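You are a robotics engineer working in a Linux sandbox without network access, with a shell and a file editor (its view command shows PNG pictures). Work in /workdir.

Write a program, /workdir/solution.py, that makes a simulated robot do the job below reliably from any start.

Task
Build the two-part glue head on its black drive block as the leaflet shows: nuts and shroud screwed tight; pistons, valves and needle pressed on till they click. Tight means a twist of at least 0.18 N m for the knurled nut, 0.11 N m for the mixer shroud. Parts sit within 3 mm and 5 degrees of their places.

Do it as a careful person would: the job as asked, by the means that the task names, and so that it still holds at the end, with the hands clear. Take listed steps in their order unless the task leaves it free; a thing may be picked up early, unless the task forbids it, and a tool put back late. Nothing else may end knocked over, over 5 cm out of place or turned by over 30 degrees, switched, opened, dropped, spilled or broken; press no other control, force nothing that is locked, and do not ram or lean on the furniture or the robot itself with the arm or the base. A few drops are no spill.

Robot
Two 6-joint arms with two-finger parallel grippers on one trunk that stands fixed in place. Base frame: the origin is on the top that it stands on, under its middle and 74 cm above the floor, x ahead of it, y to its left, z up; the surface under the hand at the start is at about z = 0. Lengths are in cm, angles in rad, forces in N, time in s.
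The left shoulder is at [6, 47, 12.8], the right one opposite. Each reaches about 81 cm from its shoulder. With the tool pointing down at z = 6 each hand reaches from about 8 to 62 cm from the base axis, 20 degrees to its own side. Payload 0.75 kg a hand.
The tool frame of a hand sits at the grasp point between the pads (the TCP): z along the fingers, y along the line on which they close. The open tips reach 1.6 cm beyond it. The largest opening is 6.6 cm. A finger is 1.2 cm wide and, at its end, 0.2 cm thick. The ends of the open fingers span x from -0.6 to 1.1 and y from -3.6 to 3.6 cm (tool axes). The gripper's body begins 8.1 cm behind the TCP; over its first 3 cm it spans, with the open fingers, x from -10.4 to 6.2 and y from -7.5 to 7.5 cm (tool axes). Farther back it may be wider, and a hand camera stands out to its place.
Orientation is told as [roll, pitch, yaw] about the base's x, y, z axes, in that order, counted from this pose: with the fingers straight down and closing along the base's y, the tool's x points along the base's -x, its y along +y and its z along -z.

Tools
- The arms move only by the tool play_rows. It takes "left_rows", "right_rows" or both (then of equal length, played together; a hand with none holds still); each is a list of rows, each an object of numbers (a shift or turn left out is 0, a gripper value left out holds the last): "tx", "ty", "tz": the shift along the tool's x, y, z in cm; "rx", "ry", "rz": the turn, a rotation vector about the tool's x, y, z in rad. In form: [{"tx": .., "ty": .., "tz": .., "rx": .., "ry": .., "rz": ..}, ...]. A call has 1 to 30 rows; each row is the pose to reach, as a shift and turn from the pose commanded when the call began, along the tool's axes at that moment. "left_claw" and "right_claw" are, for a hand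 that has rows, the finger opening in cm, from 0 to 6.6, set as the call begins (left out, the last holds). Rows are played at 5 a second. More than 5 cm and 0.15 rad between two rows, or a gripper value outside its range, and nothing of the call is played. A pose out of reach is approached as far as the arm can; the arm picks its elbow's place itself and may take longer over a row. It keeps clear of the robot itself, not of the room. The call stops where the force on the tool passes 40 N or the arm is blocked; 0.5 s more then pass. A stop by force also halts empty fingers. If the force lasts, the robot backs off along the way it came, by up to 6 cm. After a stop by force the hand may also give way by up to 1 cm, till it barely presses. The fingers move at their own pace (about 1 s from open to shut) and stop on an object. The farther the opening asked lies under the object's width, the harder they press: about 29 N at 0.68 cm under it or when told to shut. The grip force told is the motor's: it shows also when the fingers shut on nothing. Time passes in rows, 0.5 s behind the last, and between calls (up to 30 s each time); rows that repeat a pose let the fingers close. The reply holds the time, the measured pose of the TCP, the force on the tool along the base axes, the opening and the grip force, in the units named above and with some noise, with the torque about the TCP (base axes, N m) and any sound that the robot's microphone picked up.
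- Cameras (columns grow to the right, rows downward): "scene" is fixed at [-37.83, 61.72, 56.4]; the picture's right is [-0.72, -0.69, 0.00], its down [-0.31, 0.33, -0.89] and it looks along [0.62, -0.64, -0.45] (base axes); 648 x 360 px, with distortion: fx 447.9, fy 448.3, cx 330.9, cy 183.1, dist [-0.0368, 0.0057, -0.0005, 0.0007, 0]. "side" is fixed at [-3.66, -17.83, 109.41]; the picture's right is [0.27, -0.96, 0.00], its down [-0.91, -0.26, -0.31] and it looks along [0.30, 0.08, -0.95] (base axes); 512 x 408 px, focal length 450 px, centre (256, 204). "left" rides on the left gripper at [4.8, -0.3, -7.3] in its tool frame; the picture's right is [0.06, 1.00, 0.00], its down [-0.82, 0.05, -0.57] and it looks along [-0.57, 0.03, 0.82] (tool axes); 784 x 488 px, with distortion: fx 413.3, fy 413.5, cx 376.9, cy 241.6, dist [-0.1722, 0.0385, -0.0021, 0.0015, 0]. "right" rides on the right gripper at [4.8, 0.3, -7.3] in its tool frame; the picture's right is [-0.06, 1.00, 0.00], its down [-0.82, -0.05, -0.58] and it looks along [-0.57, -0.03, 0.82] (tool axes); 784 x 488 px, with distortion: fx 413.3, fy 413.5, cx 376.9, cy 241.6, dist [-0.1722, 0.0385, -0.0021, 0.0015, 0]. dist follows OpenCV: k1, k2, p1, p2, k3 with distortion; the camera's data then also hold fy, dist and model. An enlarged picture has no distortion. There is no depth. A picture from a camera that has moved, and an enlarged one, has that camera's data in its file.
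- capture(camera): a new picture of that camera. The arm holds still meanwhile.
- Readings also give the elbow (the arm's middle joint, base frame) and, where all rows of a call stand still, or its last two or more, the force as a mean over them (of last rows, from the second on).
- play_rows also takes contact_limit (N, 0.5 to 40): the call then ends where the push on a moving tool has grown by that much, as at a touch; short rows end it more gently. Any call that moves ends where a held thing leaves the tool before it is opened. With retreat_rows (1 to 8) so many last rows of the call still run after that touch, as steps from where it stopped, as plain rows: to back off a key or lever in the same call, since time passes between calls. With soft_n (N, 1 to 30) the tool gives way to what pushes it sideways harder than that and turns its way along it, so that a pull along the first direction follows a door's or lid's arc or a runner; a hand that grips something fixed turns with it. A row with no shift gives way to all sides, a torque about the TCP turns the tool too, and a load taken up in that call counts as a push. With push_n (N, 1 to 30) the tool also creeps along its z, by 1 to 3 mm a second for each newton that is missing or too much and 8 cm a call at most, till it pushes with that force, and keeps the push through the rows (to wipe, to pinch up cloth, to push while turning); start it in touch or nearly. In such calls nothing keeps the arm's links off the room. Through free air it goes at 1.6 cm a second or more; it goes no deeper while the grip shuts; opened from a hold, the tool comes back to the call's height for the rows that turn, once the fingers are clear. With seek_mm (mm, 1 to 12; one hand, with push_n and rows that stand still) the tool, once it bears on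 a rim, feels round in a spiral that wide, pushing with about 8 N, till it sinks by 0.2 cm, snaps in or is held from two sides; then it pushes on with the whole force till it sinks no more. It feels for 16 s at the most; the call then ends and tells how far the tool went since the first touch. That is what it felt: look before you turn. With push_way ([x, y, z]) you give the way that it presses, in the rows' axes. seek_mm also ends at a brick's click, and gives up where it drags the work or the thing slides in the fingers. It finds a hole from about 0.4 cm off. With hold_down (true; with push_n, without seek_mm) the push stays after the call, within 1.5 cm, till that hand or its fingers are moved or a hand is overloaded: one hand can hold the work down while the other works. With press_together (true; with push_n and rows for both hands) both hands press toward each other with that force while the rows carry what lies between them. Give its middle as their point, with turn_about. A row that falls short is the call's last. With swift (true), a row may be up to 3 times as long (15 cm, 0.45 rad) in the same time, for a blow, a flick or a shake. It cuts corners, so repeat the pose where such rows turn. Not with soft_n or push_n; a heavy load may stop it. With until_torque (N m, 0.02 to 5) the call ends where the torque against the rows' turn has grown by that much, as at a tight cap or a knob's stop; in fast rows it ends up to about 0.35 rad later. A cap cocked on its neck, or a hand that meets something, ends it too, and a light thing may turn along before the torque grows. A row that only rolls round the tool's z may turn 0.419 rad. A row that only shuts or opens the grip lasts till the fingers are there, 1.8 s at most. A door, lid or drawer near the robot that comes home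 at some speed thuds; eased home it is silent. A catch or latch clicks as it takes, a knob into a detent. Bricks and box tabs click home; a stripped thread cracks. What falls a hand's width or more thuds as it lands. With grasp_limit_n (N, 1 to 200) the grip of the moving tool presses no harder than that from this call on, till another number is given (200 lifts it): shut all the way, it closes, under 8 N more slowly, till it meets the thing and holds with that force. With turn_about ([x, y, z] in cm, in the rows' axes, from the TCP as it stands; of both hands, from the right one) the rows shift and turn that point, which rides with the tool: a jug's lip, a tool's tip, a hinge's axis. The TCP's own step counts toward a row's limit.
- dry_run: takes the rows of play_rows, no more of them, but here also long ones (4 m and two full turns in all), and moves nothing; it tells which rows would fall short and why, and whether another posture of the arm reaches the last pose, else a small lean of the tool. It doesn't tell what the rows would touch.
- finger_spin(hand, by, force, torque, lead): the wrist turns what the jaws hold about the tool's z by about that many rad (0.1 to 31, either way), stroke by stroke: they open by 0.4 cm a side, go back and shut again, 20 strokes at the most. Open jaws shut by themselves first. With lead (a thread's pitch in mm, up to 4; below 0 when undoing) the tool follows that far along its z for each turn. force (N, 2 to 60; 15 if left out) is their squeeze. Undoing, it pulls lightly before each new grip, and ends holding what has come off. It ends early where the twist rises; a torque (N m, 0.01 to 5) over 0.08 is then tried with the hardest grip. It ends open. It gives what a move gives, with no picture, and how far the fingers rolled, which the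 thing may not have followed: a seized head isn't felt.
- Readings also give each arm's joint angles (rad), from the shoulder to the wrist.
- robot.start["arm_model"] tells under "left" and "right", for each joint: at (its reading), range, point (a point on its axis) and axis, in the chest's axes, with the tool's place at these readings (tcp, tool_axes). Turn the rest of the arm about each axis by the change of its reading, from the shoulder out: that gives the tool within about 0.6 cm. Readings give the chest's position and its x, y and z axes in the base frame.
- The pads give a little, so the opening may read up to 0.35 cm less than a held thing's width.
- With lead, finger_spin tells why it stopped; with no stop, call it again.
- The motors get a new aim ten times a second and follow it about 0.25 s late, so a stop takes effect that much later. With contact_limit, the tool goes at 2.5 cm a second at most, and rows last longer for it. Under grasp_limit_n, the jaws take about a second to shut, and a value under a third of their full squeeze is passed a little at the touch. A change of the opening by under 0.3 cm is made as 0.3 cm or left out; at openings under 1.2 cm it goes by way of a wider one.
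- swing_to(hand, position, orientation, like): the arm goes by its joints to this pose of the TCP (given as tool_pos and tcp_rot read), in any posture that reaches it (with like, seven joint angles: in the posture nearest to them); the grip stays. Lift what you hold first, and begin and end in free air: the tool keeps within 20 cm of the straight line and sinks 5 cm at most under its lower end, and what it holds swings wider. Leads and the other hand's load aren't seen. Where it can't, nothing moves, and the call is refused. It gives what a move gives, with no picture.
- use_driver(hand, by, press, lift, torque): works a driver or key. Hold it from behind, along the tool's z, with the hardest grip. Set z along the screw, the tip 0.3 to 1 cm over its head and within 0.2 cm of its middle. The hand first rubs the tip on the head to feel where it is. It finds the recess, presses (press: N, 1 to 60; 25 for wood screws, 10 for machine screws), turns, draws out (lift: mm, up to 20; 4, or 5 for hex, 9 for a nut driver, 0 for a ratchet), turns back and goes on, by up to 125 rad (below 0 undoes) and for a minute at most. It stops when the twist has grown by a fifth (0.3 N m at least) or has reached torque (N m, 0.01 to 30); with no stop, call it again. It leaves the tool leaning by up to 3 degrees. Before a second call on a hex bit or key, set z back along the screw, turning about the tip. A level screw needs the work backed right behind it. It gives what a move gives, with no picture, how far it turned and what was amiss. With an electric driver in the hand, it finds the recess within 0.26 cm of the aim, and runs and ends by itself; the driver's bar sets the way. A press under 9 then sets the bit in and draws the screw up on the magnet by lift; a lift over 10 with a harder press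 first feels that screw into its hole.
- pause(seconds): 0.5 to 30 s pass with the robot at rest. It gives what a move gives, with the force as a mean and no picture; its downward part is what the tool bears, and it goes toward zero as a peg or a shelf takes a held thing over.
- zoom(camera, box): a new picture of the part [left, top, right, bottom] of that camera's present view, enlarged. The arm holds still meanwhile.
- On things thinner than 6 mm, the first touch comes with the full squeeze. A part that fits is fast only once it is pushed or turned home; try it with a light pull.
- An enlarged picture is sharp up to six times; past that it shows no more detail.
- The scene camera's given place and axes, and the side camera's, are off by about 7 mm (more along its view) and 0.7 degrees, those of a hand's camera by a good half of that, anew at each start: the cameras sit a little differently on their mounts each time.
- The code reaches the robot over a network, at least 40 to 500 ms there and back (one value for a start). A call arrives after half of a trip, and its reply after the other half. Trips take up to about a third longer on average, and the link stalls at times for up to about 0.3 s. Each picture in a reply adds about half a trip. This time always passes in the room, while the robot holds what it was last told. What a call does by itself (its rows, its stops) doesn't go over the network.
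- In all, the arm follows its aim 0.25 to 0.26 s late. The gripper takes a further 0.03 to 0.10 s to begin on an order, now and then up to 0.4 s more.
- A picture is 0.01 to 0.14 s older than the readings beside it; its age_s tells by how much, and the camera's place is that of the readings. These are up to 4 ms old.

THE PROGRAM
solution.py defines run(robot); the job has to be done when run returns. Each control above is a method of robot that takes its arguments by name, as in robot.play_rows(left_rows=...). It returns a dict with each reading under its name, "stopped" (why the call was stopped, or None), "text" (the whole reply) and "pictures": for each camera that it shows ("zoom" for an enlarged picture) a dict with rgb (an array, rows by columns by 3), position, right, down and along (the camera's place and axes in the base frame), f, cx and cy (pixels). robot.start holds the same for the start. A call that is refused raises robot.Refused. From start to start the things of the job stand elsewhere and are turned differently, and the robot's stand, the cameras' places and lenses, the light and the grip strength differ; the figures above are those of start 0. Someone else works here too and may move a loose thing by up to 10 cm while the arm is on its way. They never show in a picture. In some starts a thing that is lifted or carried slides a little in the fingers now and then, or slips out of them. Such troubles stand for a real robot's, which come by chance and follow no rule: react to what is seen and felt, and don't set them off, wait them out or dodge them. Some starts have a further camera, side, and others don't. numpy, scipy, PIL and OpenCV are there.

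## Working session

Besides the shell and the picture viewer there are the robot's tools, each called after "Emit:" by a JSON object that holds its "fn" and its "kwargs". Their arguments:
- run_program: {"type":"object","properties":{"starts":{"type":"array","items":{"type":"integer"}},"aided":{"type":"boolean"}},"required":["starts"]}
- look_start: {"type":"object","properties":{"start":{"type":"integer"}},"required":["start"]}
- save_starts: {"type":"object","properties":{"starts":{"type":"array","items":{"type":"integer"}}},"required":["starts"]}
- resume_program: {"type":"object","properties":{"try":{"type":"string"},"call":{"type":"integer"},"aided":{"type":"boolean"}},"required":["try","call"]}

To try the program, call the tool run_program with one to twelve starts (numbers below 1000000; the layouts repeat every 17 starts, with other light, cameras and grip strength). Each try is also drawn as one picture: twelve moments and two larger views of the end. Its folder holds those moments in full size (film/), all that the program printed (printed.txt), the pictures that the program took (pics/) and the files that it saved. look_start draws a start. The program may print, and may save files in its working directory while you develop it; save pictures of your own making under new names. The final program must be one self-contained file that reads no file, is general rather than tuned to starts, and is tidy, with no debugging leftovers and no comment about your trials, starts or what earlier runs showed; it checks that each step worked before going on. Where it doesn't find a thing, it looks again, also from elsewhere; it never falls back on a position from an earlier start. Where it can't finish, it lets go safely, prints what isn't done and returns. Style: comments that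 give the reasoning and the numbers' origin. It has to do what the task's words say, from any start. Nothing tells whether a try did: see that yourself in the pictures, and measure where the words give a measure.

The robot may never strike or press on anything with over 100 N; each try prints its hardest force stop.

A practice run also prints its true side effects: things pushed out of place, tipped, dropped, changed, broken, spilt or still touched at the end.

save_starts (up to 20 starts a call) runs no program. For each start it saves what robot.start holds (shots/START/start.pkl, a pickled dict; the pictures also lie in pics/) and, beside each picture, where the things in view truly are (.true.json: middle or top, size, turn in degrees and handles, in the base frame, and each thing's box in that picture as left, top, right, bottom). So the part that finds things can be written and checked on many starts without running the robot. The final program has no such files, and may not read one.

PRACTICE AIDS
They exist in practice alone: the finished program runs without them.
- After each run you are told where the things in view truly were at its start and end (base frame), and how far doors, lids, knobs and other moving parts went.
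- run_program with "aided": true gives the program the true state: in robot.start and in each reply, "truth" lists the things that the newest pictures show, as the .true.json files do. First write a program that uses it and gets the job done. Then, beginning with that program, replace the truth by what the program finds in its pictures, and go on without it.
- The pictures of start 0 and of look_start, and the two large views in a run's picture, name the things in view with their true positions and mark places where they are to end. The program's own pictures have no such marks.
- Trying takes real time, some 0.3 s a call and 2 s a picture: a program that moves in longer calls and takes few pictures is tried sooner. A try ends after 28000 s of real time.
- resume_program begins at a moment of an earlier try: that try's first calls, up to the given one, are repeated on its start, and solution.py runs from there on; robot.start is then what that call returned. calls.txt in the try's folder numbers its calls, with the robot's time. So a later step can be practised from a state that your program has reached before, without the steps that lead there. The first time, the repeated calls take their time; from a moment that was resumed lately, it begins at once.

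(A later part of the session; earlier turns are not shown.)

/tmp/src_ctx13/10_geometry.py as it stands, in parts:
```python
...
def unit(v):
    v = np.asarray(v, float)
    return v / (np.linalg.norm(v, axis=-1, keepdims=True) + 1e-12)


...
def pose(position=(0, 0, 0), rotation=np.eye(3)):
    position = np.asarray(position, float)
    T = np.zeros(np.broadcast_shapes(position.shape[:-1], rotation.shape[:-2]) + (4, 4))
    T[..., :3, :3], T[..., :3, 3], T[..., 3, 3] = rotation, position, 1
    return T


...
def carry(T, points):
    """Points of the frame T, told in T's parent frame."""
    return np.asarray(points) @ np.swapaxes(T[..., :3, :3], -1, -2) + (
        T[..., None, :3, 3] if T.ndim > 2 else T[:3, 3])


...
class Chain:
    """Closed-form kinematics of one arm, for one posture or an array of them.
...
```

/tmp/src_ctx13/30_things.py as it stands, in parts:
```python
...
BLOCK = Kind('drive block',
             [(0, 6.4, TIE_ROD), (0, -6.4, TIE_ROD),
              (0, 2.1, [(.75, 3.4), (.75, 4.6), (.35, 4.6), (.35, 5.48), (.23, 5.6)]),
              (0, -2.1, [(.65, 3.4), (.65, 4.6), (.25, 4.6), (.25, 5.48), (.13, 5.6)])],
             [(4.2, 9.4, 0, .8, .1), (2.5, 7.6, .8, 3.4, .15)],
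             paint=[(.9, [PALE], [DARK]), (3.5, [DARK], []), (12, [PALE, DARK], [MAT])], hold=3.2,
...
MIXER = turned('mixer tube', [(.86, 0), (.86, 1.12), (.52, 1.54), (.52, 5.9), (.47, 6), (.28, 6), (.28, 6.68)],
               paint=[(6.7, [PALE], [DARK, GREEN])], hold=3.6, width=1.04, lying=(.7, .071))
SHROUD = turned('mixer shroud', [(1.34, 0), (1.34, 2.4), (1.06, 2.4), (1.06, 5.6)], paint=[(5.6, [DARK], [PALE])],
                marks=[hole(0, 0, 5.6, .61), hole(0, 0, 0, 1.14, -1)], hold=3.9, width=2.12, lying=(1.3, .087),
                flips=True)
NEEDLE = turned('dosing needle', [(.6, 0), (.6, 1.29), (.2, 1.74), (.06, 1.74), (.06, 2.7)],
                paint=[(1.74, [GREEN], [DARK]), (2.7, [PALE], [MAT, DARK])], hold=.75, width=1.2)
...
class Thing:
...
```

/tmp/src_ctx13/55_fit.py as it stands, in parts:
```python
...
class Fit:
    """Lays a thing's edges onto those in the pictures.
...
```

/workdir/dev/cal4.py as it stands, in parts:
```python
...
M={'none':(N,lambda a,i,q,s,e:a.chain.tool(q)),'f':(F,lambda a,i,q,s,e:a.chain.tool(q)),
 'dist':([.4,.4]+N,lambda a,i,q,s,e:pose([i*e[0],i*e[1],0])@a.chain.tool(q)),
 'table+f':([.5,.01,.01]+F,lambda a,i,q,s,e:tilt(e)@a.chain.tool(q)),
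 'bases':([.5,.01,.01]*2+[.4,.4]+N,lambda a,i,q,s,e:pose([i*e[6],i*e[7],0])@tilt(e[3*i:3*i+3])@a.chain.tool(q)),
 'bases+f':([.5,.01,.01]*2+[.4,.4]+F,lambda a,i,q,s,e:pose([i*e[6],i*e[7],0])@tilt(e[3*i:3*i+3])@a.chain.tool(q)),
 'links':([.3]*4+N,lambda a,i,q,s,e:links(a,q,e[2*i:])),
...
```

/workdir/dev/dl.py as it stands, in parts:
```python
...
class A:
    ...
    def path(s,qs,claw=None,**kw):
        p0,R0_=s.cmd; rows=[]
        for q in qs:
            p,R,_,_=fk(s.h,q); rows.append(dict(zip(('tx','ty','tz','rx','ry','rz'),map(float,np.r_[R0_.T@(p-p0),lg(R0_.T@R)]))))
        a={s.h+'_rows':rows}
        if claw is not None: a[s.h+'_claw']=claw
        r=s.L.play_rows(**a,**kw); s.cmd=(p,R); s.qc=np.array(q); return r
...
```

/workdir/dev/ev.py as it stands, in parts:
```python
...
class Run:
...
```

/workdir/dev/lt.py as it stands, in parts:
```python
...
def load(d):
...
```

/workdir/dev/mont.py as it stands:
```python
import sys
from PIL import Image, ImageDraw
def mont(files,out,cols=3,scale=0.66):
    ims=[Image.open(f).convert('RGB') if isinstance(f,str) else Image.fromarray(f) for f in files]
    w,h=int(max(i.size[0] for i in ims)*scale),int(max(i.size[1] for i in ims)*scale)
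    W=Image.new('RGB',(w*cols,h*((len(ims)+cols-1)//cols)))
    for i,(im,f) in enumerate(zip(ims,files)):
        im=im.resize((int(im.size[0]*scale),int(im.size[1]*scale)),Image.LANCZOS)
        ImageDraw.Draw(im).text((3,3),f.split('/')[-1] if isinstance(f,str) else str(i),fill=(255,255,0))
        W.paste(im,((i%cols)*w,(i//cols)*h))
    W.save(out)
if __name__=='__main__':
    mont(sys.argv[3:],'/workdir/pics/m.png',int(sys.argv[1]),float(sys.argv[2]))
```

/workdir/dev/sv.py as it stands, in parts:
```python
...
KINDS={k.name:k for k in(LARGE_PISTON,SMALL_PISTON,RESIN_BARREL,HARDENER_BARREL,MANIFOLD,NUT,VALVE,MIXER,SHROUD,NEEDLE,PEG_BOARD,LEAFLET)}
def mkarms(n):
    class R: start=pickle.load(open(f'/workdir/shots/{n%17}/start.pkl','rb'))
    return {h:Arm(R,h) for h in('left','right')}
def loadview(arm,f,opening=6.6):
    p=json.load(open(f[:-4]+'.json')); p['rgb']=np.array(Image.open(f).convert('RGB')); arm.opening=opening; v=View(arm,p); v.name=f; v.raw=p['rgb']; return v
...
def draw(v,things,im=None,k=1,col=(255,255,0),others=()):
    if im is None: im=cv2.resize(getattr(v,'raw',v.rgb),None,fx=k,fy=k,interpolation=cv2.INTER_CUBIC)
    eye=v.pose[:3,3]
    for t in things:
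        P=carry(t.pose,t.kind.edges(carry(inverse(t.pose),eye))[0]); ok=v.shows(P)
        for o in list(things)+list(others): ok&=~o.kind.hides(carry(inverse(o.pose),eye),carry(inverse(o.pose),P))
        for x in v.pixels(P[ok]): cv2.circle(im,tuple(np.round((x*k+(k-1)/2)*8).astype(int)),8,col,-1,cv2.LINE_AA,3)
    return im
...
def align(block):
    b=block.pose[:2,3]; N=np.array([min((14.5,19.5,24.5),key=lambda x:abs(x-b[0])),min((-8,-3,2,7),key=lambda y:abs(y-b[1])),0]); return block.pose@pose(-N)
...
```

```bash
cd /workdir && cat src/60_cell.py; cat src/50_view.py | head -130
```

```text
# ---------------------------------------------------------------- the work cell

def slab(x0, x1, top):
    return Thing(Kind('slab', boxes=[((x1 - x0) / 2, 60, 0, top, 0)]), pose([(x0 + x1) / 2, 0, 0]))


# Until things are found the hands stay above whatever may be there: the tie rods are 11.6 cm high, the
# leaflet at the back 26.5.
UNSEEN = [slab(0, 56, 13), slab(43, 70, 27)]
# Big and gaudy things are looked for first, so that they can't be taken for the small and pale ones.
GAUDY = [LEAFLET, PEG_BOARD, MANIFOLD, RESIN_BARREL, HARDENER_BARREL, NUT, NUT]
FAINT = [VALVE, VALVE, SHROUD, LARGE_PISTON, MIXER, SMALL_PISTON, NEEDLE]
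TO_FIND = GAUDY + FAINT  # DEV
# Seen from 37 cm, these spots cover one arm's half of the table about twice over.
SURVEY_SPOTS = np.array([[40, 11, 0], [24, 11, 0], [8, 11, 0], [8, 34, 0], [24, 34, 0], [40, 34, 0.]])
# A right fit finds over half of a thing's edges and has a score near 1; wrong ones stay well under that.
GOOD_FIT, LIKELY, SURE = .45, .75, .95


class Cell:
    """The two arms, and what is known of the things on the table."""

    def __init__(self, robot):
        self.robot, self.block = robot, None
        self.arms = [Arm(robot, side) for side in ('left', 'right')]
        self.things = [Thing(POST, pose())] + [Thing(STAND, pose(place)) for place in STANDS]
        self.surveyed = False

    def known(self, *without):
        return [thing for thing in self.things if thing not in without]

    def room(self, *without, also=()):
        """Bins and boxes may stand from 26 cm behind the block on, though not where a part lies."""
        if not self.surveyed:
            return Room(self.known(*without) + UNSEEN)
        front = max([self.block.pose[0, 3] + 25.5] + [thing.middle[0] + 3 for thing in self.things if thing.kind.width])
        return Room([*self.known(*without), *also, slab(front, 70, 9)])

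    def travel(self, arm, goal, opening=OPEN, holding=None):
        """Takes a hand to a posture.  holding: the part in its fingers, and the part's pose in the tool's frame."""
        if joint_room(goal) < -.06:
            raise Trouble('out of reach')
        if holding:
            part, held = holding
            balls = part.kind.balls()
            room, hand = self.room(part), (arm.opening, np.c_[carry(held, balls[:, :3]), balls[:, 3]])
        else:
            room, hand = self.room(), (max(opening, arm.opening), None)
        try:
            path = room.route(arm, goal, *hand)
        except Trouble:
            if room.clearance(arm, arm.q, *hand)[0] > 2.2:
                raise
            for waypoint in way_up(arm.tool(), 3):   # the hand is hemmed in
                arm.slide(waypoint)
            path = room.route(arm, goal, *hand)
        if not arm.follow(path, claw=None if holding else opening):
            raise Trouble('the hand was stopped on its way')

    def park(self, *arms):
        """Takes hands aside, out of the other one's way and sight."""
        for arm in arms:
            aside = pose([30, -42 * arm.chain.mirror, 28], TOOL_DOWN)
            if np.linalg.norm(gap(aside, arm.tool())[:3]) > 8:
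                self.travel(arm, arm.solve(aside), arm.claw)

    def other(self, arm):
        return self.arms[arm is self.arms[0]]

    def picture(self, arm):
        view = View(arm, self.robot.capture(camera=arm.side)['pictures'][arm.side])
        log('picture', arm, view)  # DEV
        arm.q = view.q
        return view

    def look_from(self, arm, posture):
        self.park(self.other(arm))
        self.travel(arm, posture)
        return self.picture(arm)

    def look_at(self, target, distances, arms=None, whim=0., along=Z):
        """A picture from nearly above a place, with little travel.  With whim, from another side each time.

        The line of sight leans towards `along` or against it, the more the longer that vector is.
        """
        room, choices = Room(self.things + UNSEEN), []
        for farther in 0, 8, 16:
            for arm in arms or self.arms:
                postures = viewpoints(arm, room, target, np.add(distances, farther), .5 + farther / 40)
                aligned = np.abs((arm.tool(postures) @ arm.mount)[:, :3, 2] @ along)
                costs = np.linalg.norm((postures - arm.q) * JOINT_LEVERS, axis=1) / 30 - 6 * aligned
                choices += [(cost + whim * CHANCE.random(), arm, q) for cost, q in zip(costs, postures)]
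            if choices:
                return self.look_from(*min(choices, key=lambda choice: choice[0])[1:])
        raise Trouble('no hand can look at that place')

    def spot_block(self, view):
        """Fits the block in a picture from an arm whose errors aren't known, so that the table seems off by 3 cm."""
        colours = [view.unexplained([])]
        fits = [Fit(Thing(BLOCK, where), [view], pose(carry(where, 2 * Z), view.pose[:3, :3]),
                    [.4, .4, 1.5, .05, .05, .05], starts=32)
                for table in (0, -3, 3) for where in guesses(BLOCK, STANDING, [view], colours, [], 4, table=table)
                if where[0, 0] > 0]   # it is bolted down with its letters towards the robot
        if fits:
            best = max(fits, key=lambda fit: fit.quality * fit.amount ** .5)
            return Fit(Thing(BLOCK, best.pose), [view], view.pose, [.2, .2, .5, .005, .005, .01])

    def calibrate_arm(self, arm, sightings):
        """Looks at the block from afar, then from postures as unlike as can be.  Gives the views and their fits."""
        for attempt in range(5):
            view = self.look_at(np.array([22., 0, 3]), (38, 44), [arm], whim=attempt)
            fit = self.spot_block(view)
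            log('first', fit)  # DEV
            if not fit or fit.quality < GOOD_FIT + .05 or fit.amount < 100:
                continue
            level = pose(fit.pose[:3, 3] * [1, 1, 0], about(2, turn_of(fit.pose)[2]))
            block = fit.thing = self.block or Thing(BLOCK, level)
            own = [(view, fit)]
            calibrate(sightings + own)
            postures = viewpoints(arm, self.room(), carry(block.pose, 4 * Z), (20, 28), .9)
            weights = np.array([3, 2, 2, 1, 1, .6])
            postures = list(postures[scattered(postures * weights, 6, [arm.q * weights])])
            while postures:
                view = self.look_from(arm, postures.pop(np.abs(np.array(postures) - arm.q).max(1).argmin()))
                fit = Fit(block, [view], view.pose, np.repeat([1.2, .05], 3) / (1 + len(own)), starts=48)
                log('cal', fit)  # DEV
                if fit.quality > GOOD_FIT:
                    own.append((view, fit))
                    calibrate(sightings + own)
            if len(own) > 4:
                self.block = block
                return own
        raise Trouble('the drive block was not found')

    def recalibrate(self, views, landmarks):
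        """Calibrates the arms anew with every good sighting of these level things."""
        sightings = []
        for view in views:
            view.place()
            for thing in landmarks:
                fit = Fit(thing, [view], view.pose, [.2, .2, .2, .005, .005, .005], self.things, starts=8)
                if fit.amount > .6 * thing.kind.radius + 6 and fit.quality > GOOD_FIT + .03:
                    sightings.append((view, fit))
        calibrate(sightings)
        for view in views:
            view.place()

    def search(self, kind, views, spots, attitudes, known, back=WORK_BACK):
        """Finds a thing in the views.  Takes a close look where in doubt, and looks at the spots if it is not there."""
        spots, examined = list(spots), []
        while True:
            fits = find(kind, views, known, attitudes, back) if views else []
            log('find', kind, fits)  # DEV
            rivals = [fit for fit in fits if fit.score > max(fits[0].score - .15, LIKELY - .2)]
            places = [Thing(kind, fit.pose).middle for fit in rivals]
            clear = rivals and len(views) > 1 and rivals[0].score > SURE and np.ptp(places, axis=0).max() < 2
            doubtful = [place for place in places if all(np.linalg.norm(place - other) > 4 for other in examined)]
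            if doubtful and not clear and kind.radius < 8.5 and len(examined) < 6:
                examined.append(doubtful[0])
                views.append(self.look_at(doubtful[0], (19, 24)))
            elif rivals and rivals[0].score > LIKELY:
                found = Thing(kind, rivals[0].pose)
                if kind in PISTONS and is_lying(found.pose):   # its ends differ only where one of them is seen
                    view = self.look_at(found.middle, (17, 23), along=3 * found.pose[:3, 2])
                    return examine(found, view, known).pose
                return found.pose
            elif spots:
                views.append(self.look_at(spots.pop(0), (30, 38), whim=2.))
            else:
                return None

    def survey(self):
        """Calibrates the arms, and finds the block, the parts and what stands in the way."""
        sightings, views = [], []
        for arm in self.arms:
            sightings += self.calibrate_arm(arm, sightings)
            views += [self.look_at(spot * [1, -arm.chain.mirror, 1], (34, 40), [arm]) for spot in SURVEY_SPOTS]
        self.things.append(self.block)
        close = [view for view, _ in sightings]
        self.recalibrate(close + views, [self.block])
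        for kinds in GAUDY, FAINT:
            for kind in kinds:
                attitudes = [LYING] if kind is LEAFLET else [STANDING] if kind is PEG_BOARD else [STANDING, LYING]
                where = self.search(kind, views, self.everywhere() * (kind is not PEG_BOARD), attitudes, self.things)
                if where is not None:
                    self.things.append(Thing(kind, where, 1. if kind is LEAFLET else .25))
                elif kind is not PEG_BOARD:
                    raise Trouble(f'the {kind.name} was not found')
            # Things that stand on the table tie the calibration down far from the block.
            loose = [thing for thing in self.things if thing.kind in GAUDY + FAINT]
            landmarks = [thing for thing in loose if thing.pose[2, 2] > .99 and thing.pose[2, 3] < .3]
            for thing in landmarks:
                thing.pose = pose(thing.pose[:3, 3] * [1, 1, 0], about(2, turn_of(thing.pose)[2]))
            self.recalibrate(close + views, [self.block] + landmarks)
            for thing in loose:
                if thing not in landmarks:
                    thing.pose = settle(thing, views, self.things, .15).pose
        self.surveyed = True

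    def everywhere(self, near=np.zeros(3)):
        """The spots that cover the table, the nearest first."""
        return sorted(np.r_[SURVEY_SPOTS, SURVEY_SPOTS * [1, -1, 1]], key=lambda spot: np.linalg.norm(spot - near))

    def find_again(self, part, near):
        """Finds a part that was moved or has fallen, and is likely to be near a place."""
        around = near * [1, 1, 0] + np.array([[0, 0, 0], [6, 6, 0], [6, -6, 0], [-6, -6, 0], [-6, 6, 0]])
        attitudes = [STANDING, LYING] + [UPSIDE_DOWN] * part.kind.flips + [ON_RIM] * (part.kind is NUT)
        views = []
        for back, spots in (WORK_BACK, [*around, *self.everywhere(near)]), (TABLE_BACK, [[-6, 22, 0], [-6, -22, 0]]):
            where = self.search(part.kind, views, np.array(spots), attitudes, self.known(part), back)
            if where is not None:
                part.pose = where
                return
        raise Trouble(f'the {part.kind.name} is lost')
# ---------------------------------------------------------------- pictures

# What one shut finger and its carriage cover, as seen from the camera; triangulated, in the tool's frame.
FINGER_OUTLINE = np.array([[.8, 0, 1.7], [2.1, 2.2, -3.6], [2.3, 8, -3.6], [-3.4, 8, -6.5], [-3.4, .8, -6.5],
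                           [-.3, 0, 1.75], [.8, 0, 1.7]])


class View:
    """A picture of a hand's camera, with the posture in which it was taken."""

    def __init__(self, arm, picture):
        self.arm, self.opening = arm, arm.opening
        axes = Rotation.from_matrix(np.column_stack([picture[name] for name in ('right', 'down', 'along')]))
        self.q = arm.chain.solve(pose(picture['position'], axes.as_matrix()) @ inverse(arm.told_mount))
        self.rgb = cv2.GaussianBlur(np.ascontiguousarray(picture['rgb'], np.uint8), (0, 0), .7)
        self.focal = np.array([picture['f'], picture.get('fy') or picture['f']], np.float32)
        self.centre = np.array([picture['cx'], picture['cy']], np.float32)
        self.lens = [float(k) for k in picture.get('dist', [0] * 4)][:4]
        self.colours = None
        self.place()

    def place(self):
        """Works out where the camera was and what the fingers cover, by the arm's present calibration."""
        self.tool = self.arm.tool(self.q)
        self.pose = self.tool @ self.arm.mount
        self.free = np.ones(self.rgb.shape[:2], np.uint8)
        outline = np.linspace(FINGER_OUTLINE[:-1], FINGER_OUTLINE[1:], 8, axis=1).reshape(-1, 3) + Y * self.opening / 2
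        for sign in 1, -1:
            cv2.fillPoly(self.free, [self.pixels(carry(self.tool, outline * [1, sign, 1])).astype(np.int32)], 0)
        self.free = cv2.erode(self.free, np.ones((11, 11), np.uint8))

    def pixels(self, points):
        """Where points of the base frame show.  Those behind the camera land far outside the picture."""
        x, y, z = np.moveaxis(carry(inverse(self.pose).astype(points.dtype), points), -1, 0)
        z = np.maximum(z, .3 * np.hypot(x, y) + 1e-3)
        x, y = x / z, y / z
        k1, k2, p1, p2 = self.lens
        rr = x * x + y * y
        grow = 1 + rr * (k1 + k2 * rr) + 2 * (p1 * y + p2 * x)
        return np.stack([x * grow + p2 * rr, y * grow + p1 * rr], -1) * self.focal + self.centre

    def shows(self, points):
        """Which points are in the picture and not behind a finger.  Between the pads nothing is."""
        pixels = self.pixels(points)
        between = np.abs(carry(inverse(self.tool), points)[..., 1]) < self.opening / 2 + .25
        half = np.divide(self.rgb.shape[1::-1], 2)
        inside = (np.abs(pixels - half) < half - 4).all(-1)
        return inside & (between | (pick(self.free, pixels, 0) > 0))

    def edge_peaks(self, pixels, normals, reach):
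        """The strongest edges that cross each normal: their distances along it, and strengths from 0 to 1."""
        steps = np.arange(-reach - 2, reach + 3)
        lines = pixels[:, None] + steps[:, None] * normals[:, None]
        profile = sum(cv2.remap(self.rgb, (lines + aside * normals[:, None, ::-1] * [1, -1]).astype(np.float32), None,
                                cv2.INTER_LINEAR, borderMode=cv2.BORDER_REPLICATE) / 3 for aside in (-1.5, 0, 1.5))
        slope = np.linalg.norm(profile[:, 2:] - profile[:, :-2], axis=2)
        before, at, after = slope[:, :-2], slope[:, 1:-1], slope[:, 2:]
        offsets = steps[2:-2] + np.clip((before - after) / np.minimum(2 * (before - 2 * at + after), -1e-6), -.5, .5)
        contrast = (at > before) * (at >= after) * at / (profile[:, 2:-2].mean(2) + 40)
        best = np.argsort(-contrast, axis=1)[:, :7]
        contrast = np.take_along_axis(contrast, best, 1)
        return np.take_along_axis(offsets, best, 1), contrast ** 2 / (contrast ** 2 + .18 ** 2)

    def unexplained(self, known):
        """The colour of each pixel, or UNKNOWN where a finger or a known thing accounts for it."""
        if self.colours is None:
            self.colours = colours_of(self.rgb, self.free == 0)
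        colours = np.where(self.free > 0, self.colours, UNKNOWN).astype(np.uint8)
        for thing in known:
            expected = np.zeros_like(colours)   # one bit for each colour
            every = [PALE, DARK] + [colour for _, own, allowed in thing.kind.paint for colour in (*own, *allowed)]
            for centre, (hx, hy, hz), r in thing.kind.prisms:
                rim = circle(centre, r + .15)[0] if r else rectangle(centre, X * (hx + .3), Y * (hy + .3))[0]
                patches = [(np.linspace(rim - Z * hz, rim + Z * hz, 2 + int(hz / 2)), every)]
                if not r and hx > 1:   # a flat top shows its own coat only, so a part that lies on it stands out
                    top = rectangle(centre + Z * hz, X * (hx - .2), Y * (hy - .2))[0]
                    patches.append((top, sum(thing.kind.coat(centre[2]), [])))
                for points, shown in patches:
                    points = carry(thing.pose, points)
                    points = points[(points - self.pose[:3, 3]) @ self.pose[:3, 2] > 1]
                    if len(points):
                        cv2.fillConvexPoly(expected, cv2.convexHull(self.pixels(points).astype(np.int32)),
                                           sum(1 << colour for colour in set(shown)))
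            colours[expected >> colours & 1 > 0] = UNKNOWN
        return colours


def pick(image, pixels, outside):
    """The values of an image at pixels."""
    column, row = np.moveaxis((pixels + 1.5).astype(np.int32), -1, 0)
    framed = cv2.copyMakeBorder(image, 1, 1, 1, 1, cv2.BORDER_CONSTANT, value=outside)
    return framed[np.clip(row, 0, len(framed) - 1), np.clip(column, 0, framed.shape[1] - 1)]


# Logarithms of red over green and of blue over green, less the mat's own, which takes out the colour cast.
HUES = {MAT: (0, 0), PALE: (.52, .06), BLUE: (.1, .45), RED: (1.15, .05), ORANGE: (1.05, -.4),
        YELLOW: (.62, -.5), GREEN: (-.3, -.27)}


def colours_of(rgb, fingers):
    """Names the colour of each pixel.  Greys are pale or dark by comparison with the mat.

    How strong the colours are is told by how far the grey of the fingers lies from the mat's green.
    """
    light = np.log(rgb + np.float32(10))
    r, g, b = (some := light[::5, ::5].reshape(-1, 3)).T
    usual = np.log([[60., 100, 93]] * 100)   # counts only if hardly any mat is in view
    light -= np.median(np.r_[some[(g - r > .2) & (np.abs(g - b - .08) < .25)], usual], axis=0)
    red, blue = light[..., 0] - light[..., 1], light[..., 2] - light[..., 1]
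    red *= HUES[PALE][0] / np.clip(np.median(red[fingers]), .48, .9)
    nearest = np.argmin([(red - u) ** 2 + 3 * (blue - v) ** 2 for u, v in HUES.values()], 0)
    colours = np.array(list(HUES), np.uint8)[nearest]
    colours[(colours == PALE) & (light.mean(2) < .27)] = DARK
    return colours


def viewpoints(arm, room, target, distances, slant=.6):
    """Postures in which the camera sees the target just beyond the fingertips, from many sides."""
    side, tilt, spin, far = np.random.default_rng(0).random((4, 600))
    R = about(2, 6.28 * side) @ about(1, slant * np.sqrt(tilt)) @ about(2, 6.28 * spin) @ about(0, np.pi)
    eyes = target - R[:, :, 2] * np.interp(far, [0, 1], distances)[:, None]
    postures = arm.solve(pose(eyes, R @ about(0, -.1)) @ inverse(arm.mount))
    postures = postures[(joint_room(postures) > .05) & (np.abs(postures[:, [3, 5]]) < [1.3, 1.7]).all(1)]
    return postures[room.clearance(arm, postures, OPEN) > 2.5]
```

```bash
cd /workdir && OMP_NUM_THREADS=1 python3 dev/needle.py '03[1-9]_* 04*' dosing 2>&1 | cut -c1-230; cat dev/sv.py | head -50
```

```text
lean -68 73 troubles 9 anchor ok 0 err [ 0.06 -0.01 -0.12] lat 50/90 [0.09 0.19]
     032_start34 582 q 0.37 [-0.42  0.01 -0.08] [ 0.2  0.1 -0.6] [array([ 0.05, -0.08,  1.59])] anchor (0.0, 0) ['did not go in', 'did not go in'] 3
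     032_start34 613 q 0.42 [ 0.02 -0.02  0.01] [ 0.1 -0.1 -0.2] [array([ 0.02, -0.02,  1.23])] anchor (0.0, 0) ['did not go in', 'did not go in'] 3
     032_start34 641 q 0.38 [ 0.04 -0.01 -0.01] [ 0.  -0.1 -0. ] [array([ 0.08, -0.12,  1.18])] anchor (0.0, 0) ['did not go in', 'did not go in'] 3
     044_start108 554 q 0.69 [-0.07 -0.06  0.04] [-0.1 -1.1  0.3] [array([ 0.1 ,  0.19, -0.39])] anchor (0.0, 0) ['did not go home', 'did not go home'] 5
     044_start108 647 q 0.56 [ 0.05 -0.05  0.12] [-0.  -0.6  0.1] [array([-0.05,  0.27, -0.33])] anchor (0.0, 0) ['did not go home', 'slipped out of the fingers'] 3
     044_start108 704 q 0.7 [ 0.21 -0.05 -0.07] [-0.3 -0.8  0.7] [array([ 0.07,  0.18, -0.38])] anchor (0.0, 0) ['did not go home', 'did not go home'] 5
     044_start108 777 q 0.58 [-0.12 -0.07  0.1 ] [-0.2 -0.9  0.4] [array([ 0.15,  0.2 , -0.35])] anchor (0.0, 0) ['did not go home', 'slipped out of the fingers'] 3
     044_start111 578 q 0.58 [-0.41  0.01  0.64] [ 0.1  0.1 -0.1] [array([-0.49,  0.21, -0.24])] anchor (0.0, 0) ['did not go home', 'did not go home'] 5
     044_start111 650 q 0.61 [-0.44  0.    0.61] [ 0.1 -0.3 -0.2] [array([-0.34,  0.17, -0.31])] anchor (0.0, 0) ['did not go home', 'slipped out of the fingers'] 10
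lean 68 30 troubles 1 anchor ok 30 err [ 0.08  0.01 -0.01] lat 50/90 [0.08 0.18]
     032_start39 517 q 0.68 [-0.    0.02  0.02] [-0.1 -0.4 -0.3] [array([0.13, 0.02, 0.08])] anchor (0.63, 34) ['did not go in'] 1
"""offline access to the survey pictures"""
import sys,glob,pickle,json,time; sys.path[:0]=['/workdir','/workdir/dev']; sys.dont_write_bytecode=True
from solution import *
from PIL import Image
from mont import mont
np.set_printoptions(precision=2,suppress=True,linewidth=200)
KINDS={k.name:k for k in(LARGE_PISTON,SMALL_PISTON,RESIN_BARREL,HARDENER_BARREL,MANIFOLD,NUT,VALVE,MIXER,SHROUD,NEEDLE,PEG_BOARD,LEAFLET)}
def mkarms(n):
    class R: start=pickle.load(open(f'/workdir/shots/{n%17}/start.pkl','rb'))
    return {h:Arm(R,h) for h in('left','right')}
def loadview(arm,f,opening=6.6):
    p=json.load(open(f[:-4]+'.json')); p['rgb']=np.array(Image.open(f).convert('RGB')); arm.opening=opening; v=View(arm,p); v.name=f; v.raw=p['rgb']; return v
def survey(n,run='023'):
    d=f'/workdir/runs/{run}_start{n}'; S=pickle.load(open(d+'/shots.pkl','rb')); A=mkarms(n); fs=[f for f in sorted(glob.glob(d+'/pics/*.png')) if '/000' not in f]; V=[]; T={}
    for (h,tag,p,truth,q),f in zip(S,fs):
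        v=loadview(A[h],f); v.tag=tag; V.append(v)
        for o in truth or []: T[(o['name'],tuple(round(x) for x in o['centre']))]=o
    return A,V,list(T.values())
def draw(v,things,im=None,k=1,col=(255,255,0),others=()):
    if im is None: im=cv2.resize(getattr(v,'raw',v.rgb),None,fx=k,fy=k,interpolation=cv2.INTER_CUBIC)
    eye=v.pose[:3,3]
    for t in things:
        P=carry(t.pose,t.kind.edges(carry(inverse(t.pose),eye))[0]); ok=v.shows(P)
        for o in list(things)+list(others): ok&=~o.kind.hides(carry(inverse(o.pose),eye),carry(inverse(o.pose),P))
        for x in v.pixels(P[ok]): cv2.circle(im,tuple(np.round((x*k+(k-1)/2)*8).astype(int)),8,col,-1,cv2.LINE_AA,3)
    return im
PAL=np.array([[0,90,90],[255,255,255],[40,40,40],[0,60,255],[220,0,0],[255,140,0],[255,255,0],[0,255,0],[130,100,130]],np.uint8)
def calibrated(n):
    A,V,T=survey(n); c,B=pickle.load(open(f'/workdir/dev/cal/{n}.pkl','rb'))
    for h,a in A.items(): a.true,a.mount=c[h]
    for v in V: v.place()
    return A,V,T,Thing(BLOCK,B)
def align(block):
    b=block.pose[:2,3]; N=np.array([min((14.5,19.5,24.5),key=lambda x:abs(x-b[0])),min((-8,-3,2,7),key=lambda y:abs(y-b[1])),0]); return block.pose@pose(-N)
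def true_things(T,block=None):
    out=[]
    for o in T:
        if o['name'] in KINDS:
            k=KINDS[o['name']]; c=np.array(o['centre']); yaw=np.radians(o['yaw']); ly=o['tilt']>30 or k is LEAFLET
            P=resting(k,c[:2],yaw+np.pi if ly and k is not LEAFLET else yaw+np.pi/2,int(ly))
            if k not in(PEG_BOARD,LEAFLET): P[2,3]+=c[2]-carry(P,Z*k.height/2)[2] if c[2]-carry(P,Z*k.height/2)[2]>.2 else 0
            out.append(Thing(k,P if block is None else align(block)@P))
    return out
```

```bash
cd /workdir && cat > dev/needle2.py <<'EOF'
"""needle-in-hand views: collect them once"""
from ev import *
out=[]
for d in sorted(sum((glob.glob('/workdir/runs/'+p) for p in sys.argv[1].split()),[])):
    if not os.path.exists(d+'/events.pkl'): continue
    try: r=Run(os.path.basename(d))
    except Exception as e: print(d,e); continue
    A=[e for e in r.E if e[0]=='in hand' and e[2]['kind']=='dosing needle']
    for e in A:
        n=e[1]['n']
        if not any(x[0]=='anchor' and x[1]['n']==n for x in r.E): continue
        if n not in r.files or not e[1]['truth']: continue
        out.append((os.path.basename(d),n,r.files[n],e[1],e[2]))
pickle.dump(out,open('/workdir/dev/needle_views.pkl','wb')); print(len(out))
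print(out[-1][3]['truth'])
EOF
cd dev && OMP_NUM_THREADS=1 python3 needle2.py '03[1-9]_* 04*' | cut -c1-1500
```

```text
115
[{'name': 'resin barrel', 'centre': [24.5, -0.9, 5.9], 'size': [3.6, 3.6, 5.0], 'yaw': -166.0, 'tilt': 0, 'foot_top_z': [3.4, 8.4]}, {'name': 'hardener barrel', 'centre': [24.5, -5.1, 5.9], 'size': [2.8, 2.8, 5.0], 'yaw': -62.0, 'tilt': 0, 'foot_top_z': [3.4, 8.4]}, {'name': 'manifold', 'centre': [24.5, -3.0, 10.9], 'size': [15.2, 4.0, 6.0], 'yaw': -90.0, 'tilt': 0, 'foot_top_z': [7.9, 13.9]}, {'name': 'mixer tube', 'centre': [24.5, -3.0, 16.4], 'size': [1.7, 1.7, 6.7], 'yaw': -157.0, 'tilt': 0, 'foot_top_z': [13.0, 19.7]}, {'name': 'large piston', 'centre': [24.5, -0.9, 5.5], 'size': [2.7, 2.7, 1.8], 'yaw': -85.0, 'tilt': 0, 'foot_top_z': [4.6, 6.4]}, {'name': 'small piston', 'centre': [24.5, -5.1, 5.5], 'size': [1.9, 1.9, 1.8], 'yaw': 132.0, 'tilt': 0, 'foot_top_z': [4.6, 6.4]}, {'name': 'knurled nut', 'centre': [24.5, 3.4, 11.5], 'size': [2.6, 2.6, 2.1], 'yaw': 153.0, 'tilt': 0, 'foot_top_z': [10.4, 12.5]}, {'name': 'check valve', 'centre': [24.5, 0.0, 10.7], 'size': [1.5, 1.5, 2.9], 'yaw': 52.0, 'tilt': 2, 'foot_top_z': [9.2, 12.2]}, {'name': 'knurled nut', 'centre': [24.5, -9.4, 11.5], 'size': [2.6, 2.6, 2.1], 'yaw': 94.0, 'tilt': 0, 'foot_top_z': [10.4, 12.5]}, {'name': 'check valve', 'centre': [24.5, -5.9, 10.7], 'size': [1.5, 1.5, 2.9], 'yaw': -7.0, 'tilt': 1, 'foot_top_z': [9.2, 12.1]}, {'name': 'mixer shroud', 'centre': [24.5, -3.0, 15.0], 'size': [2.8, 2.8, 5.6], 'yaw': -26.0, 'tilt': 0, 'foot_top_z': [12.2, 17.8]}, {'name': 'dosing needle', 'centre': [24.6, -3.0, 
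```

```bash
cd /workdir && cat > dev/needle3.py <<'EOF'
from ev import *
D=pickle.load(open('/workdir/dev/needle_views.pkl','rb'))
ARMS=mkarms(0)
def getview(rec):
    run,n,f,st,e=rec; a=ARMS[st['side']]; a.true=Chain(a.side); a.true.offsets,a.true.upper,a.true.fore,a.true.shoulder=st['true']; a.mount=st['mount']
    v=loadview(a,f,st['opening']); v.things=[Thing(KINDS[k],p) for k,p in st['things']]; v.truth=st['truth']; return v
if __name__=='__main__':
  rows=[]; ims=[]
  for rec in D:
    run,n,f,st,e=rec; v=getview(rec); B=next(t for t in v.things if t.kind is BLOCK); A=align(B)
    tr={o['name']:carry(A,np.array(o['centre'])) for o in v.truth}
    if 'dosing needle' not in tr: continue
    N=Thing(NEEDLE,e['pose']); M=next(t for t in v.things if t.kind is MIXER); S=next(t for t in v.things if t.kind is SHROUD)
    s=unit((N.middle-v.pose[:3,3])*[1,1,0]); F=np.array([s,np.cross(Z,s),Z])
    up=v.pose[2,1]<0
    fit=Fit(M,[v],pose(carry(M.pose,6*Z),v.pose[:3,:3]),[.2,.2,.2,.004,.004,.004],[S,N],starts=32)
    em=fit.pose[:3,3]-M.pose[:3,3]; en=N.middle-tr['dosing needle']
    rows.append((up,run,n,e['quality'],fit.quality,fit.amount,*F@en,*F@em,*F@(en-em)))
    ims.append((up,draw(v,[Thing(MIXER,fit.pose),N],k=1,others=[S])))
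  rows.sort(key=lambda r:r[0])
  for r in rows: print(int(r[0]),r[1],r[2],'q %.2f | %.2f a %2.0f'%r[3:6],np.array(r[6:9]),np.array(r[9:12]),np.array(r[12:15]))
  for up in 0,1:
    X_=np.array([r[3:] for r in rows if r[0]==up and r[3]>.5]); print(up,len(X_),'median',np.median(X_,0),'\n   sd',X_.std(0),'\n  mad',1.48*np.median(np.abs(X_-np.median(X_,0)),0))
EOF
cd dev && OMP_NUM_THREADS=1 python3 needle3.py | awk '$1!=1 || /median/' | cut -c1-200
```

```text
0 032_start34 582 q 0.37 | 0.52 a 29 [-0.08  0.05  1.59] [ 0.02  0.   -0.03] [-0.1   0.05  1.62]
0 032_start34 590 q 0.34 | 0.52 a 31 [-0.05 -0.    1.56] [-0.03  0.01 -0.05] [-0.03 -0.01  1.61]
0 032_start34 613 q 0.42 | 0.44 a 29 [-0.03 -0.01  1.23] [-0.01  0.05 -0.03] [-0.02 -0.06  1.26]
0 032_start34 618 q 0.39 | 0.46 a 30 [-0.02  0.02  1.29] [-0.07  0.05 -0.09] [ 0.05 -0.03  1.38]
0 032_start34 641 q 0.38 | 0.57 a 27 [-0.14  0.02  1.18] [-0.19  0.04 -0.07] [ 0.05 -0.01  1.25]
0 032_start34 652 q 0.34 | 0.54 a 28 [-0.1  -0.01  1.21] [-0.1  -0.   -0.01] [ 0.   -0.01  1.22]
0 032_start36 528 q 0.68 | 0.32 a 26 [-0.08  0.04 -0.07] [-0.05 -0.   -0.01] [-0.03  0.04 -0.06]
0 032_start37 581 q 0.67 | 0.49 a 28 [-0.1   0.06 -0.14] [-0.08  0.01 -0.05] [-0.02  0.05 -0.09]
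0 032_start40 599 q 0.63 | 0.49 a 29 [-0.12 -0.04 -0.11] [-0.02 -0.07 -0.05] [-0.1   0.03 -0.07]
0 032_start41 608 q 0.69 | 0.58 a 31 [ 0.   -0.07 -0.13] [-0.01 -0.04 -0.01] [ 0.01 -0.03 -0.13]
0 032_start42 533 q 0.66 | 0.54 a 27 [-0.01  0.04 -0.11] [-0.03 -0.01 -0.04] [ 0.01  0.05 -0.07]
0 032_start43 538 q 0.70 | 0.56 a 26 [-0.08 -0.05 -0.05] [-0.09 -0.06  0.01] [ 0.02  0.01 -0.06]
0 032_start44 522 q 0.74 | 0.55 a 31 [-0.11 -0.03 -0.17] [-0.09 -0.03 -0.03] [-0.02 -0.   -0.15]
0 033_start46 600 q 0.69 | 0.30 a 27 [-0.05  0.04 -0.34] [-0.09  0.05  0.39] [ 0.04 -0.01 -0.73]
0 033_start47 603 q 0.75 | 0.51 a 32 [-0.05 -0.04 -0.09] [0.04 0.04 0.  ] [-0.1  -0.08 -0.1 ]
0 033_start48 532 q 0.59 | 0.39 a 30 [ 0.02 -0.02 -0.13] [-0.09  0.03 -0.13] [ 0.11 -0.05 -0.01]
0 033_start49 523 q 0.72 | 0.51 a 28 [ 0.   -0.   -0.14] [-0.06  0.02 -0.02] [ 0.06 -0.03 -0.12]
0 033_start50 541 q 0.76 | 0.51 a 27 [-0.06  0.   -0.15] [-0.06 -0.04 -0.08] [-0.01  0.04 -0.07]
0 033_start54 503 q 0.71 | 0.53 a 32 [-0.06 -0.01 -0.09] [-0.1  -0.02 -0.04] [ 0.04  0.02 -0.04]
0 033_start55 540 q 0.69 | 0.50 a 27 [-0.07  0.01 -0.27] [-0.05  0.01 -0.14] [-0.02  0.01 -0.13]
0 033_start57 525 q 0.72 | 0.48 a 30 [ 0.02 -0.04 -0.11] [ 0.18  0.   -0.22] [-0.16 -0.05  0.11]
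0 035_start53 543 q 0.65 | 0.30 a 26 [-0.14 -0.06 -0.13] [ 0.09 -0.06 -0.04] [-0.23  0.   -0.08]
0 035_start59 535 q 0.63 | 0.25 a 30 [-0.03  0.01 -0.3 ] [-0.13 -0.02  0.41] [ 0.1   0.04 -0.71]
0 035_start61 529 q 0.76 | 0.58 a 28 [-0.12 -0.04 -0.09] [-0.1  -0.01 -0.01] [-0.02 -0.03 -0.09]
0 035_start62 608 q 0.66 | 0.61 a 26 [ 0.04  0.04 -0.17] [-0.04  0.08 -0.06] [ 0.08 -0.04 -0.11]
0 035_start63 525 q 0.66 | 0.54 a 28 [ 0.07  0.   -0.09] [-0.04 -0.01 -0.1 ] [0.12 0.01 0.01]
0 035_start64 561 q 0.74 | 0.61 a 31 [-0.13 -0.04 -0.08] [-0.02  0.03 -0.01] [-0.12 -0.07 -0.07]
0 035_start65 543 q 0.73 | 0.42 a 31 [-0.12  0.04 -0.12] [-0.07  0.04 -0.13] [-0.05 -0.    0.01]
0 035_start66 507 q 0.71 | 0.54 a 28 [-0.09  0.03 -0.18] [-0.11  0.04 -0.04] [ 0.02 -0.01 -0.14]
0 035_start67 664 q 0.72 | 0.56 a 29 [-0.06 -0.07 -0.12] [-0.02  0.01 -0.04] [-0.04 -0.08 -0.08]
0 035_start70 557 q 0.59 | 0.24 a 30 [-0.21 -0.1  -0.17] [ 0.03 -0.09 -0.11] [-0.25 -0.01 -0.07]
0 036_start60 537 q 0.70 | 0.54 a 28 [-0.11 -0.01 -0.16] [-0.01  0.03 -0.09] [-0.1  -0.04 -0.08]
0 036_start68 563 q 0.73 | 0.61 a 30 [ 0.    0.08 -0.03] [-0.    0.02  0.01] [ 0.01  0.06 -0.04]
0 036_start71 535 q 0.71 | 0.49 a 30 [-0.06 -0.   -0.08] [-0.13  0.   -0.12] [ 0.07 -0.    0.04]
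0 036_start72 583 q 0.65 | 0.49 a 27 [-0.08 -0.02 -0.14] [-0.02 -0.05 -0.13] [-0.05  0.03 -0.  ]
0 036_start74 528 q 0.64 | 0.33 a 30 [-0.22 -0.05 -0.15] [-0.06 -0.04 -0.19] [-0.17 -0.01  0.03]
0 036_start75 473 q 0.69 | 0.59 a 27 [-0.06 -0.05 -0.16] [-0.06 -0.   -0.09] [ 0.   -0.05 -0.07]
0 036_start76 536 q 0.72 | 0.59 a 29 [-0.08  0.01 -0.12] [ 0.   -0.03 -0.01] [-0.08  0.04 -0.11]
0 036_start77 539 q 0.66 | 0.56 a 31 [-0.1   0.02 -0.17] [-0.04 -0.   -0.06] [-0.06  0.03 -0.11]
0 036_start78 549 q 0.68 | 0.53 a 29 [-0.06 -0.01 -0.08] [-0.11 -0.02  0.01] [ 0.05  0.01 -0.09]
0 038_start15 612 q 0.72 | 0.23 a 29 [-0.07  0.07 -0.23] [-0.02  0.08  0.28] [-0.05 -0.01 -0.51]
0 038_start7 606 q 0.74 | 0.55 a 27 [-0.08  0.06 -0.21] [-0.09  0.08 -0.13] [ 0.   -0.02 -0.08]
0 039_start10 614 q 0.65 | 0.60 a 27 [ 0.05 -0.02 -0.11] [-0.11 -0.02 -0.01] [ 0.16  0.   -0.1 ]
0 039_start2 690 q 0.76 | 0.33 a 29 [-0.13  0.03 -0.1 ] [ 0.22 -0.01 -0.16] [-0.35  0.04  0.06]
0 039_start6 837 q 0.67 | 0.45 a 22 [-0.13 -0.01 -0.33] [-0.13 -0.01 -0.23] [ 0.  -0.  -0.1]
0 040_start12 713 q 0.62 | 0.52 a 27 [-0.15 -0.   -0.03] [-0.08 -0.04 -0.08] [-0.07  0.04  0.05]
0 040_start13 681 q 0.73 | 0.62 a 27 [-0.03  0.01 -0.07] [-0.07 -0.   -0.12] [0.04 0.01 0.05]
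0 040_start15 724 q 0.73 | 0.55 a 27 [-0.07  0.1  -0.38] [-0.07  0.09 -0.37] [ 0.01  0.01 -0.01]
0 040_start16 672 q 0.62 | 0.55 a 27 [ 0.03  0.04 -0.11] [-0.12  0.    0.01] [ 0.16  0.03 -0.11]
0 040_start4 871 q 0.65 | 0.50 a 32 [ 0.06 -0.   -0.17] [-0.02  0.03 -0.06] [ 0.08 -0.03 -0.11]
0 040_start5 685 q 0.76 | 0.46 a 27 [-0.13 -0.02 -0.21] [-0.09  0.04 -0.21] [-0.04 -0.07  0.01]
0 040_start9 831 q 0.72 | 0.50 a 30 [ 0.01  0.11 -0.18] [-0.02  0.08 -0.06] [ 0.03  0.03 -0.12]
0 041_start100 523 q 0.61 | 0.47 a 27 [-0.08 -0.02 -0.09] [-0.05 -0.02 -0.13] [-0.02 -0.    0.04]
0 041_start101 559 q 0.68 | 0.55 a 27 [ 0.   -0.04 -0.11] [-0.03  0.04 -0.03] [ 0.04 -0.07 -0.08]
0 041_start102 572 q 0.66 | 0.58 a 28 [-0.13  0.   -0.08] [-0.13  0.08 -0.12] [-0.   -0.08  0.04]
0 041_start92 517 q 0.71 | 0.60 a 29 [ 0.04  0.03 -0.09] [ 0.01 -0.01 -0.15] [0.03 0.03 0.07]
0 041_start93 775 q 0.77 | 0.59 a 31 [-0.03 -0.02 -0.14] [-0.01 -0.07 -0.07] [-0.02  0.04 -0.06]
0 041_start94 566 q 0.75 | 0.54 a 30 [-0.07  0.06 -0.03] [0.02 0.03 0.01] [-0.1   0.03 -0.04]
0 041_start95 504 q 0.67 | 0.53 a 28 [-0.12 -0.01 -0.1 ] [-0.15 -0.06 -0.07] [ 0.03  0.05 -0.03]
0 041_start97 560 q 0.73 | 0.61 a 27 [-0.05  0.02 -0.05] [-0.03 -0.02 -0.07] [-0.02  0.05  0.02]
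0 041_start98 798 q 0.75 | 0.54 a 29 [-0.09  0.02 -0.1 ] [-0.08  0.07 -0.06] [-0.01 -0.05 -0.03]
0 041_start99 559 q 0.65 | 0.39 a 28 [-0.03 -0.06 -0.1 ] [ 0.07 -0.   -0.  ] [-0.09 -0.06 -0.1 ]
0 044_start104 583 q 0.76 | 0.29 a 28 [-0.09  0.03 -0.14] [-0.05 -0.07 -0.19] [-0.04  0.1   0.04]
0 044_start105 559 q 0.72 | 0.50 a 27 [-0.1   0.01 -0.11] [ 0.06 -0.01 -0.05] [-0.17  0.02 -0.07]
0 044_start106 563 q 0.71 | 0.55 a 28 [-0.08  0.01 -0.14] [-0.04 -0.06 -0.09] [-0.03  0.07 -0.04]
0 044_start108 554 q 0.69 | 0.12 a 30 [-0.19 -0.09 -0.39] [-0.04 -0.15  0.24] [-0.15  0.07 -0.63]
0 044_start108 573 q 0.68 | 0.30 a 27 [-0.24 -0.07 -0.41] [-0.07 -0.15 -0.36] [-0.18  0.08 -0.05]
0 044_start108 591 q 0.43 | 0.39 a 28 [-0.5  -0.08 -0.42] [-0.14 -0.09 -0.42] [-0.36  0.01 -0.01]
0 044_start108 609 q 0.45 | 0.35 a 29 [-0.44 -0.07 -0.43] [-0.05 -0.13 -0.38] [-0.39  0.06 -0.05]
0 044_start108 647 q 0.56 | 0.30 a 28 [-0.24 -0.13 -0.33] [-0.04  0.08  0.19] [-0.2  -0.2  -0.52]
0 044_start108 704 q 0.70 | 0.13 a 28 [-0.16 -0.1  -0.38] [ 0.07 -0.14  0.12] [-0.23  0.04 -0.5 ]
0 044_start108 720 q 0.36 | 0.24 a 22 [-0.03 -0.12 -0.49] [-0.07 -0.02 -0.27] [ 0.04 -0.11 -0.22]
0 044_start108 735 q 0.36 | 0.12 a 28 [ 0.14 -0.12 -0.58] [ 0.06 -0.15  0.32] [ 0.08  0.03 -0.9 ]
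0 044_start108 747 q 0.36 | 0.29 a 28 [ 0.13 -0.11 -0.56] [ 0.1  -0.13 -0.36] [ 0.03  0.02 -0.21]
0 044_start108 777 q 0.58 | 0.11 a 30 [-0.25 -0.07 -0.35] [-0.11  0.19  0.28] [-0.14 -0.26 -0.63]
0 044_start109 659 q 0.72 | 0.55 a 28 [-0.07  0.1  -0.19] [-0.08  0.07 -0.08] [ 0.01  0.02 -0.11]
0 044_start110 638 q 0.69 | 0.56 a 27 [-0.04 -0.06 -0.17] [-0.   -0.04 -0.05] [-0.04 -0.02 -0.13]
0 044_start111 578 q 0.58 | 0.24 a 24 [ 0.53 -0.03 -0.24] [-0.14  0.05  0.34] [ 0.67 -0.09 -0.58]
0 044_start111 591 q 0.43 | 0.35 a 26 [ 0.78 -0.05 -0.07] [-0.12  0.06  0.41] [ 0.9  -0.11 -0.48]
0 044_start111 606 q 0.38 | 0.35 a 25 [ 0.92 -0.    0.18] [-0.11  0.06  0.42] [ 1.02 -0.06 -0.24]
0 044_start111 617 q 0.37 | 0.33 a 27 [0.88 0.01 0.12] [-0.16  0.05  0.43] [ 1.03 -0.04 -0.32]
0 044_start111 650 q 0.61 | 0.22 a 24 [ 0.38  0.02 -0.31] [-0.14  0.04  0.32] [ 0.51 -0.02 -0.62]
0 044_start112 502 q 0.74 | 0.57 a 26 [-0.05  0.09 -0.02] [-0.07  0.03  0.02] [ 0.02  0.06 -0.04]
0 044_start115 597 q 0.68 | 0.61 a 30 [-0.02  0.01  0.01] [-0.06 -0.06 -0.01] [0.04 0.07 0.02]
0 70 median [ 0.69  0.52 28.02 -0.07 -0.   -0.13 -0.05 -0.   -0.05 -0.02  0.   -0.07] 
   sd [0.05 0.13 1.91 0.11 0.05 0.1  0.07 0.06 0.15 0.14 0.06 0.2 ] 
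  mad [0.05 0.08 1.83 0.07 0.05 0.06 0.05 0.05 0.08 0.08 0.05 0.06]
1 30 median [ 0.63  0.57 25.07 -0.08  0.   -0.02 -0.05 -0.01 -0.07 -0.02  0.02  0.06] 
   sd [0.05 0.03 3.19 0.07 0.04 0.08 0.06 0.04 0.04 0.05 0.04 0.07] 
  mad [0.07 0.03 1.55 0.06 0.04 0.08 0.04 0.03 0.03 0.04 0.05 0.07]
```

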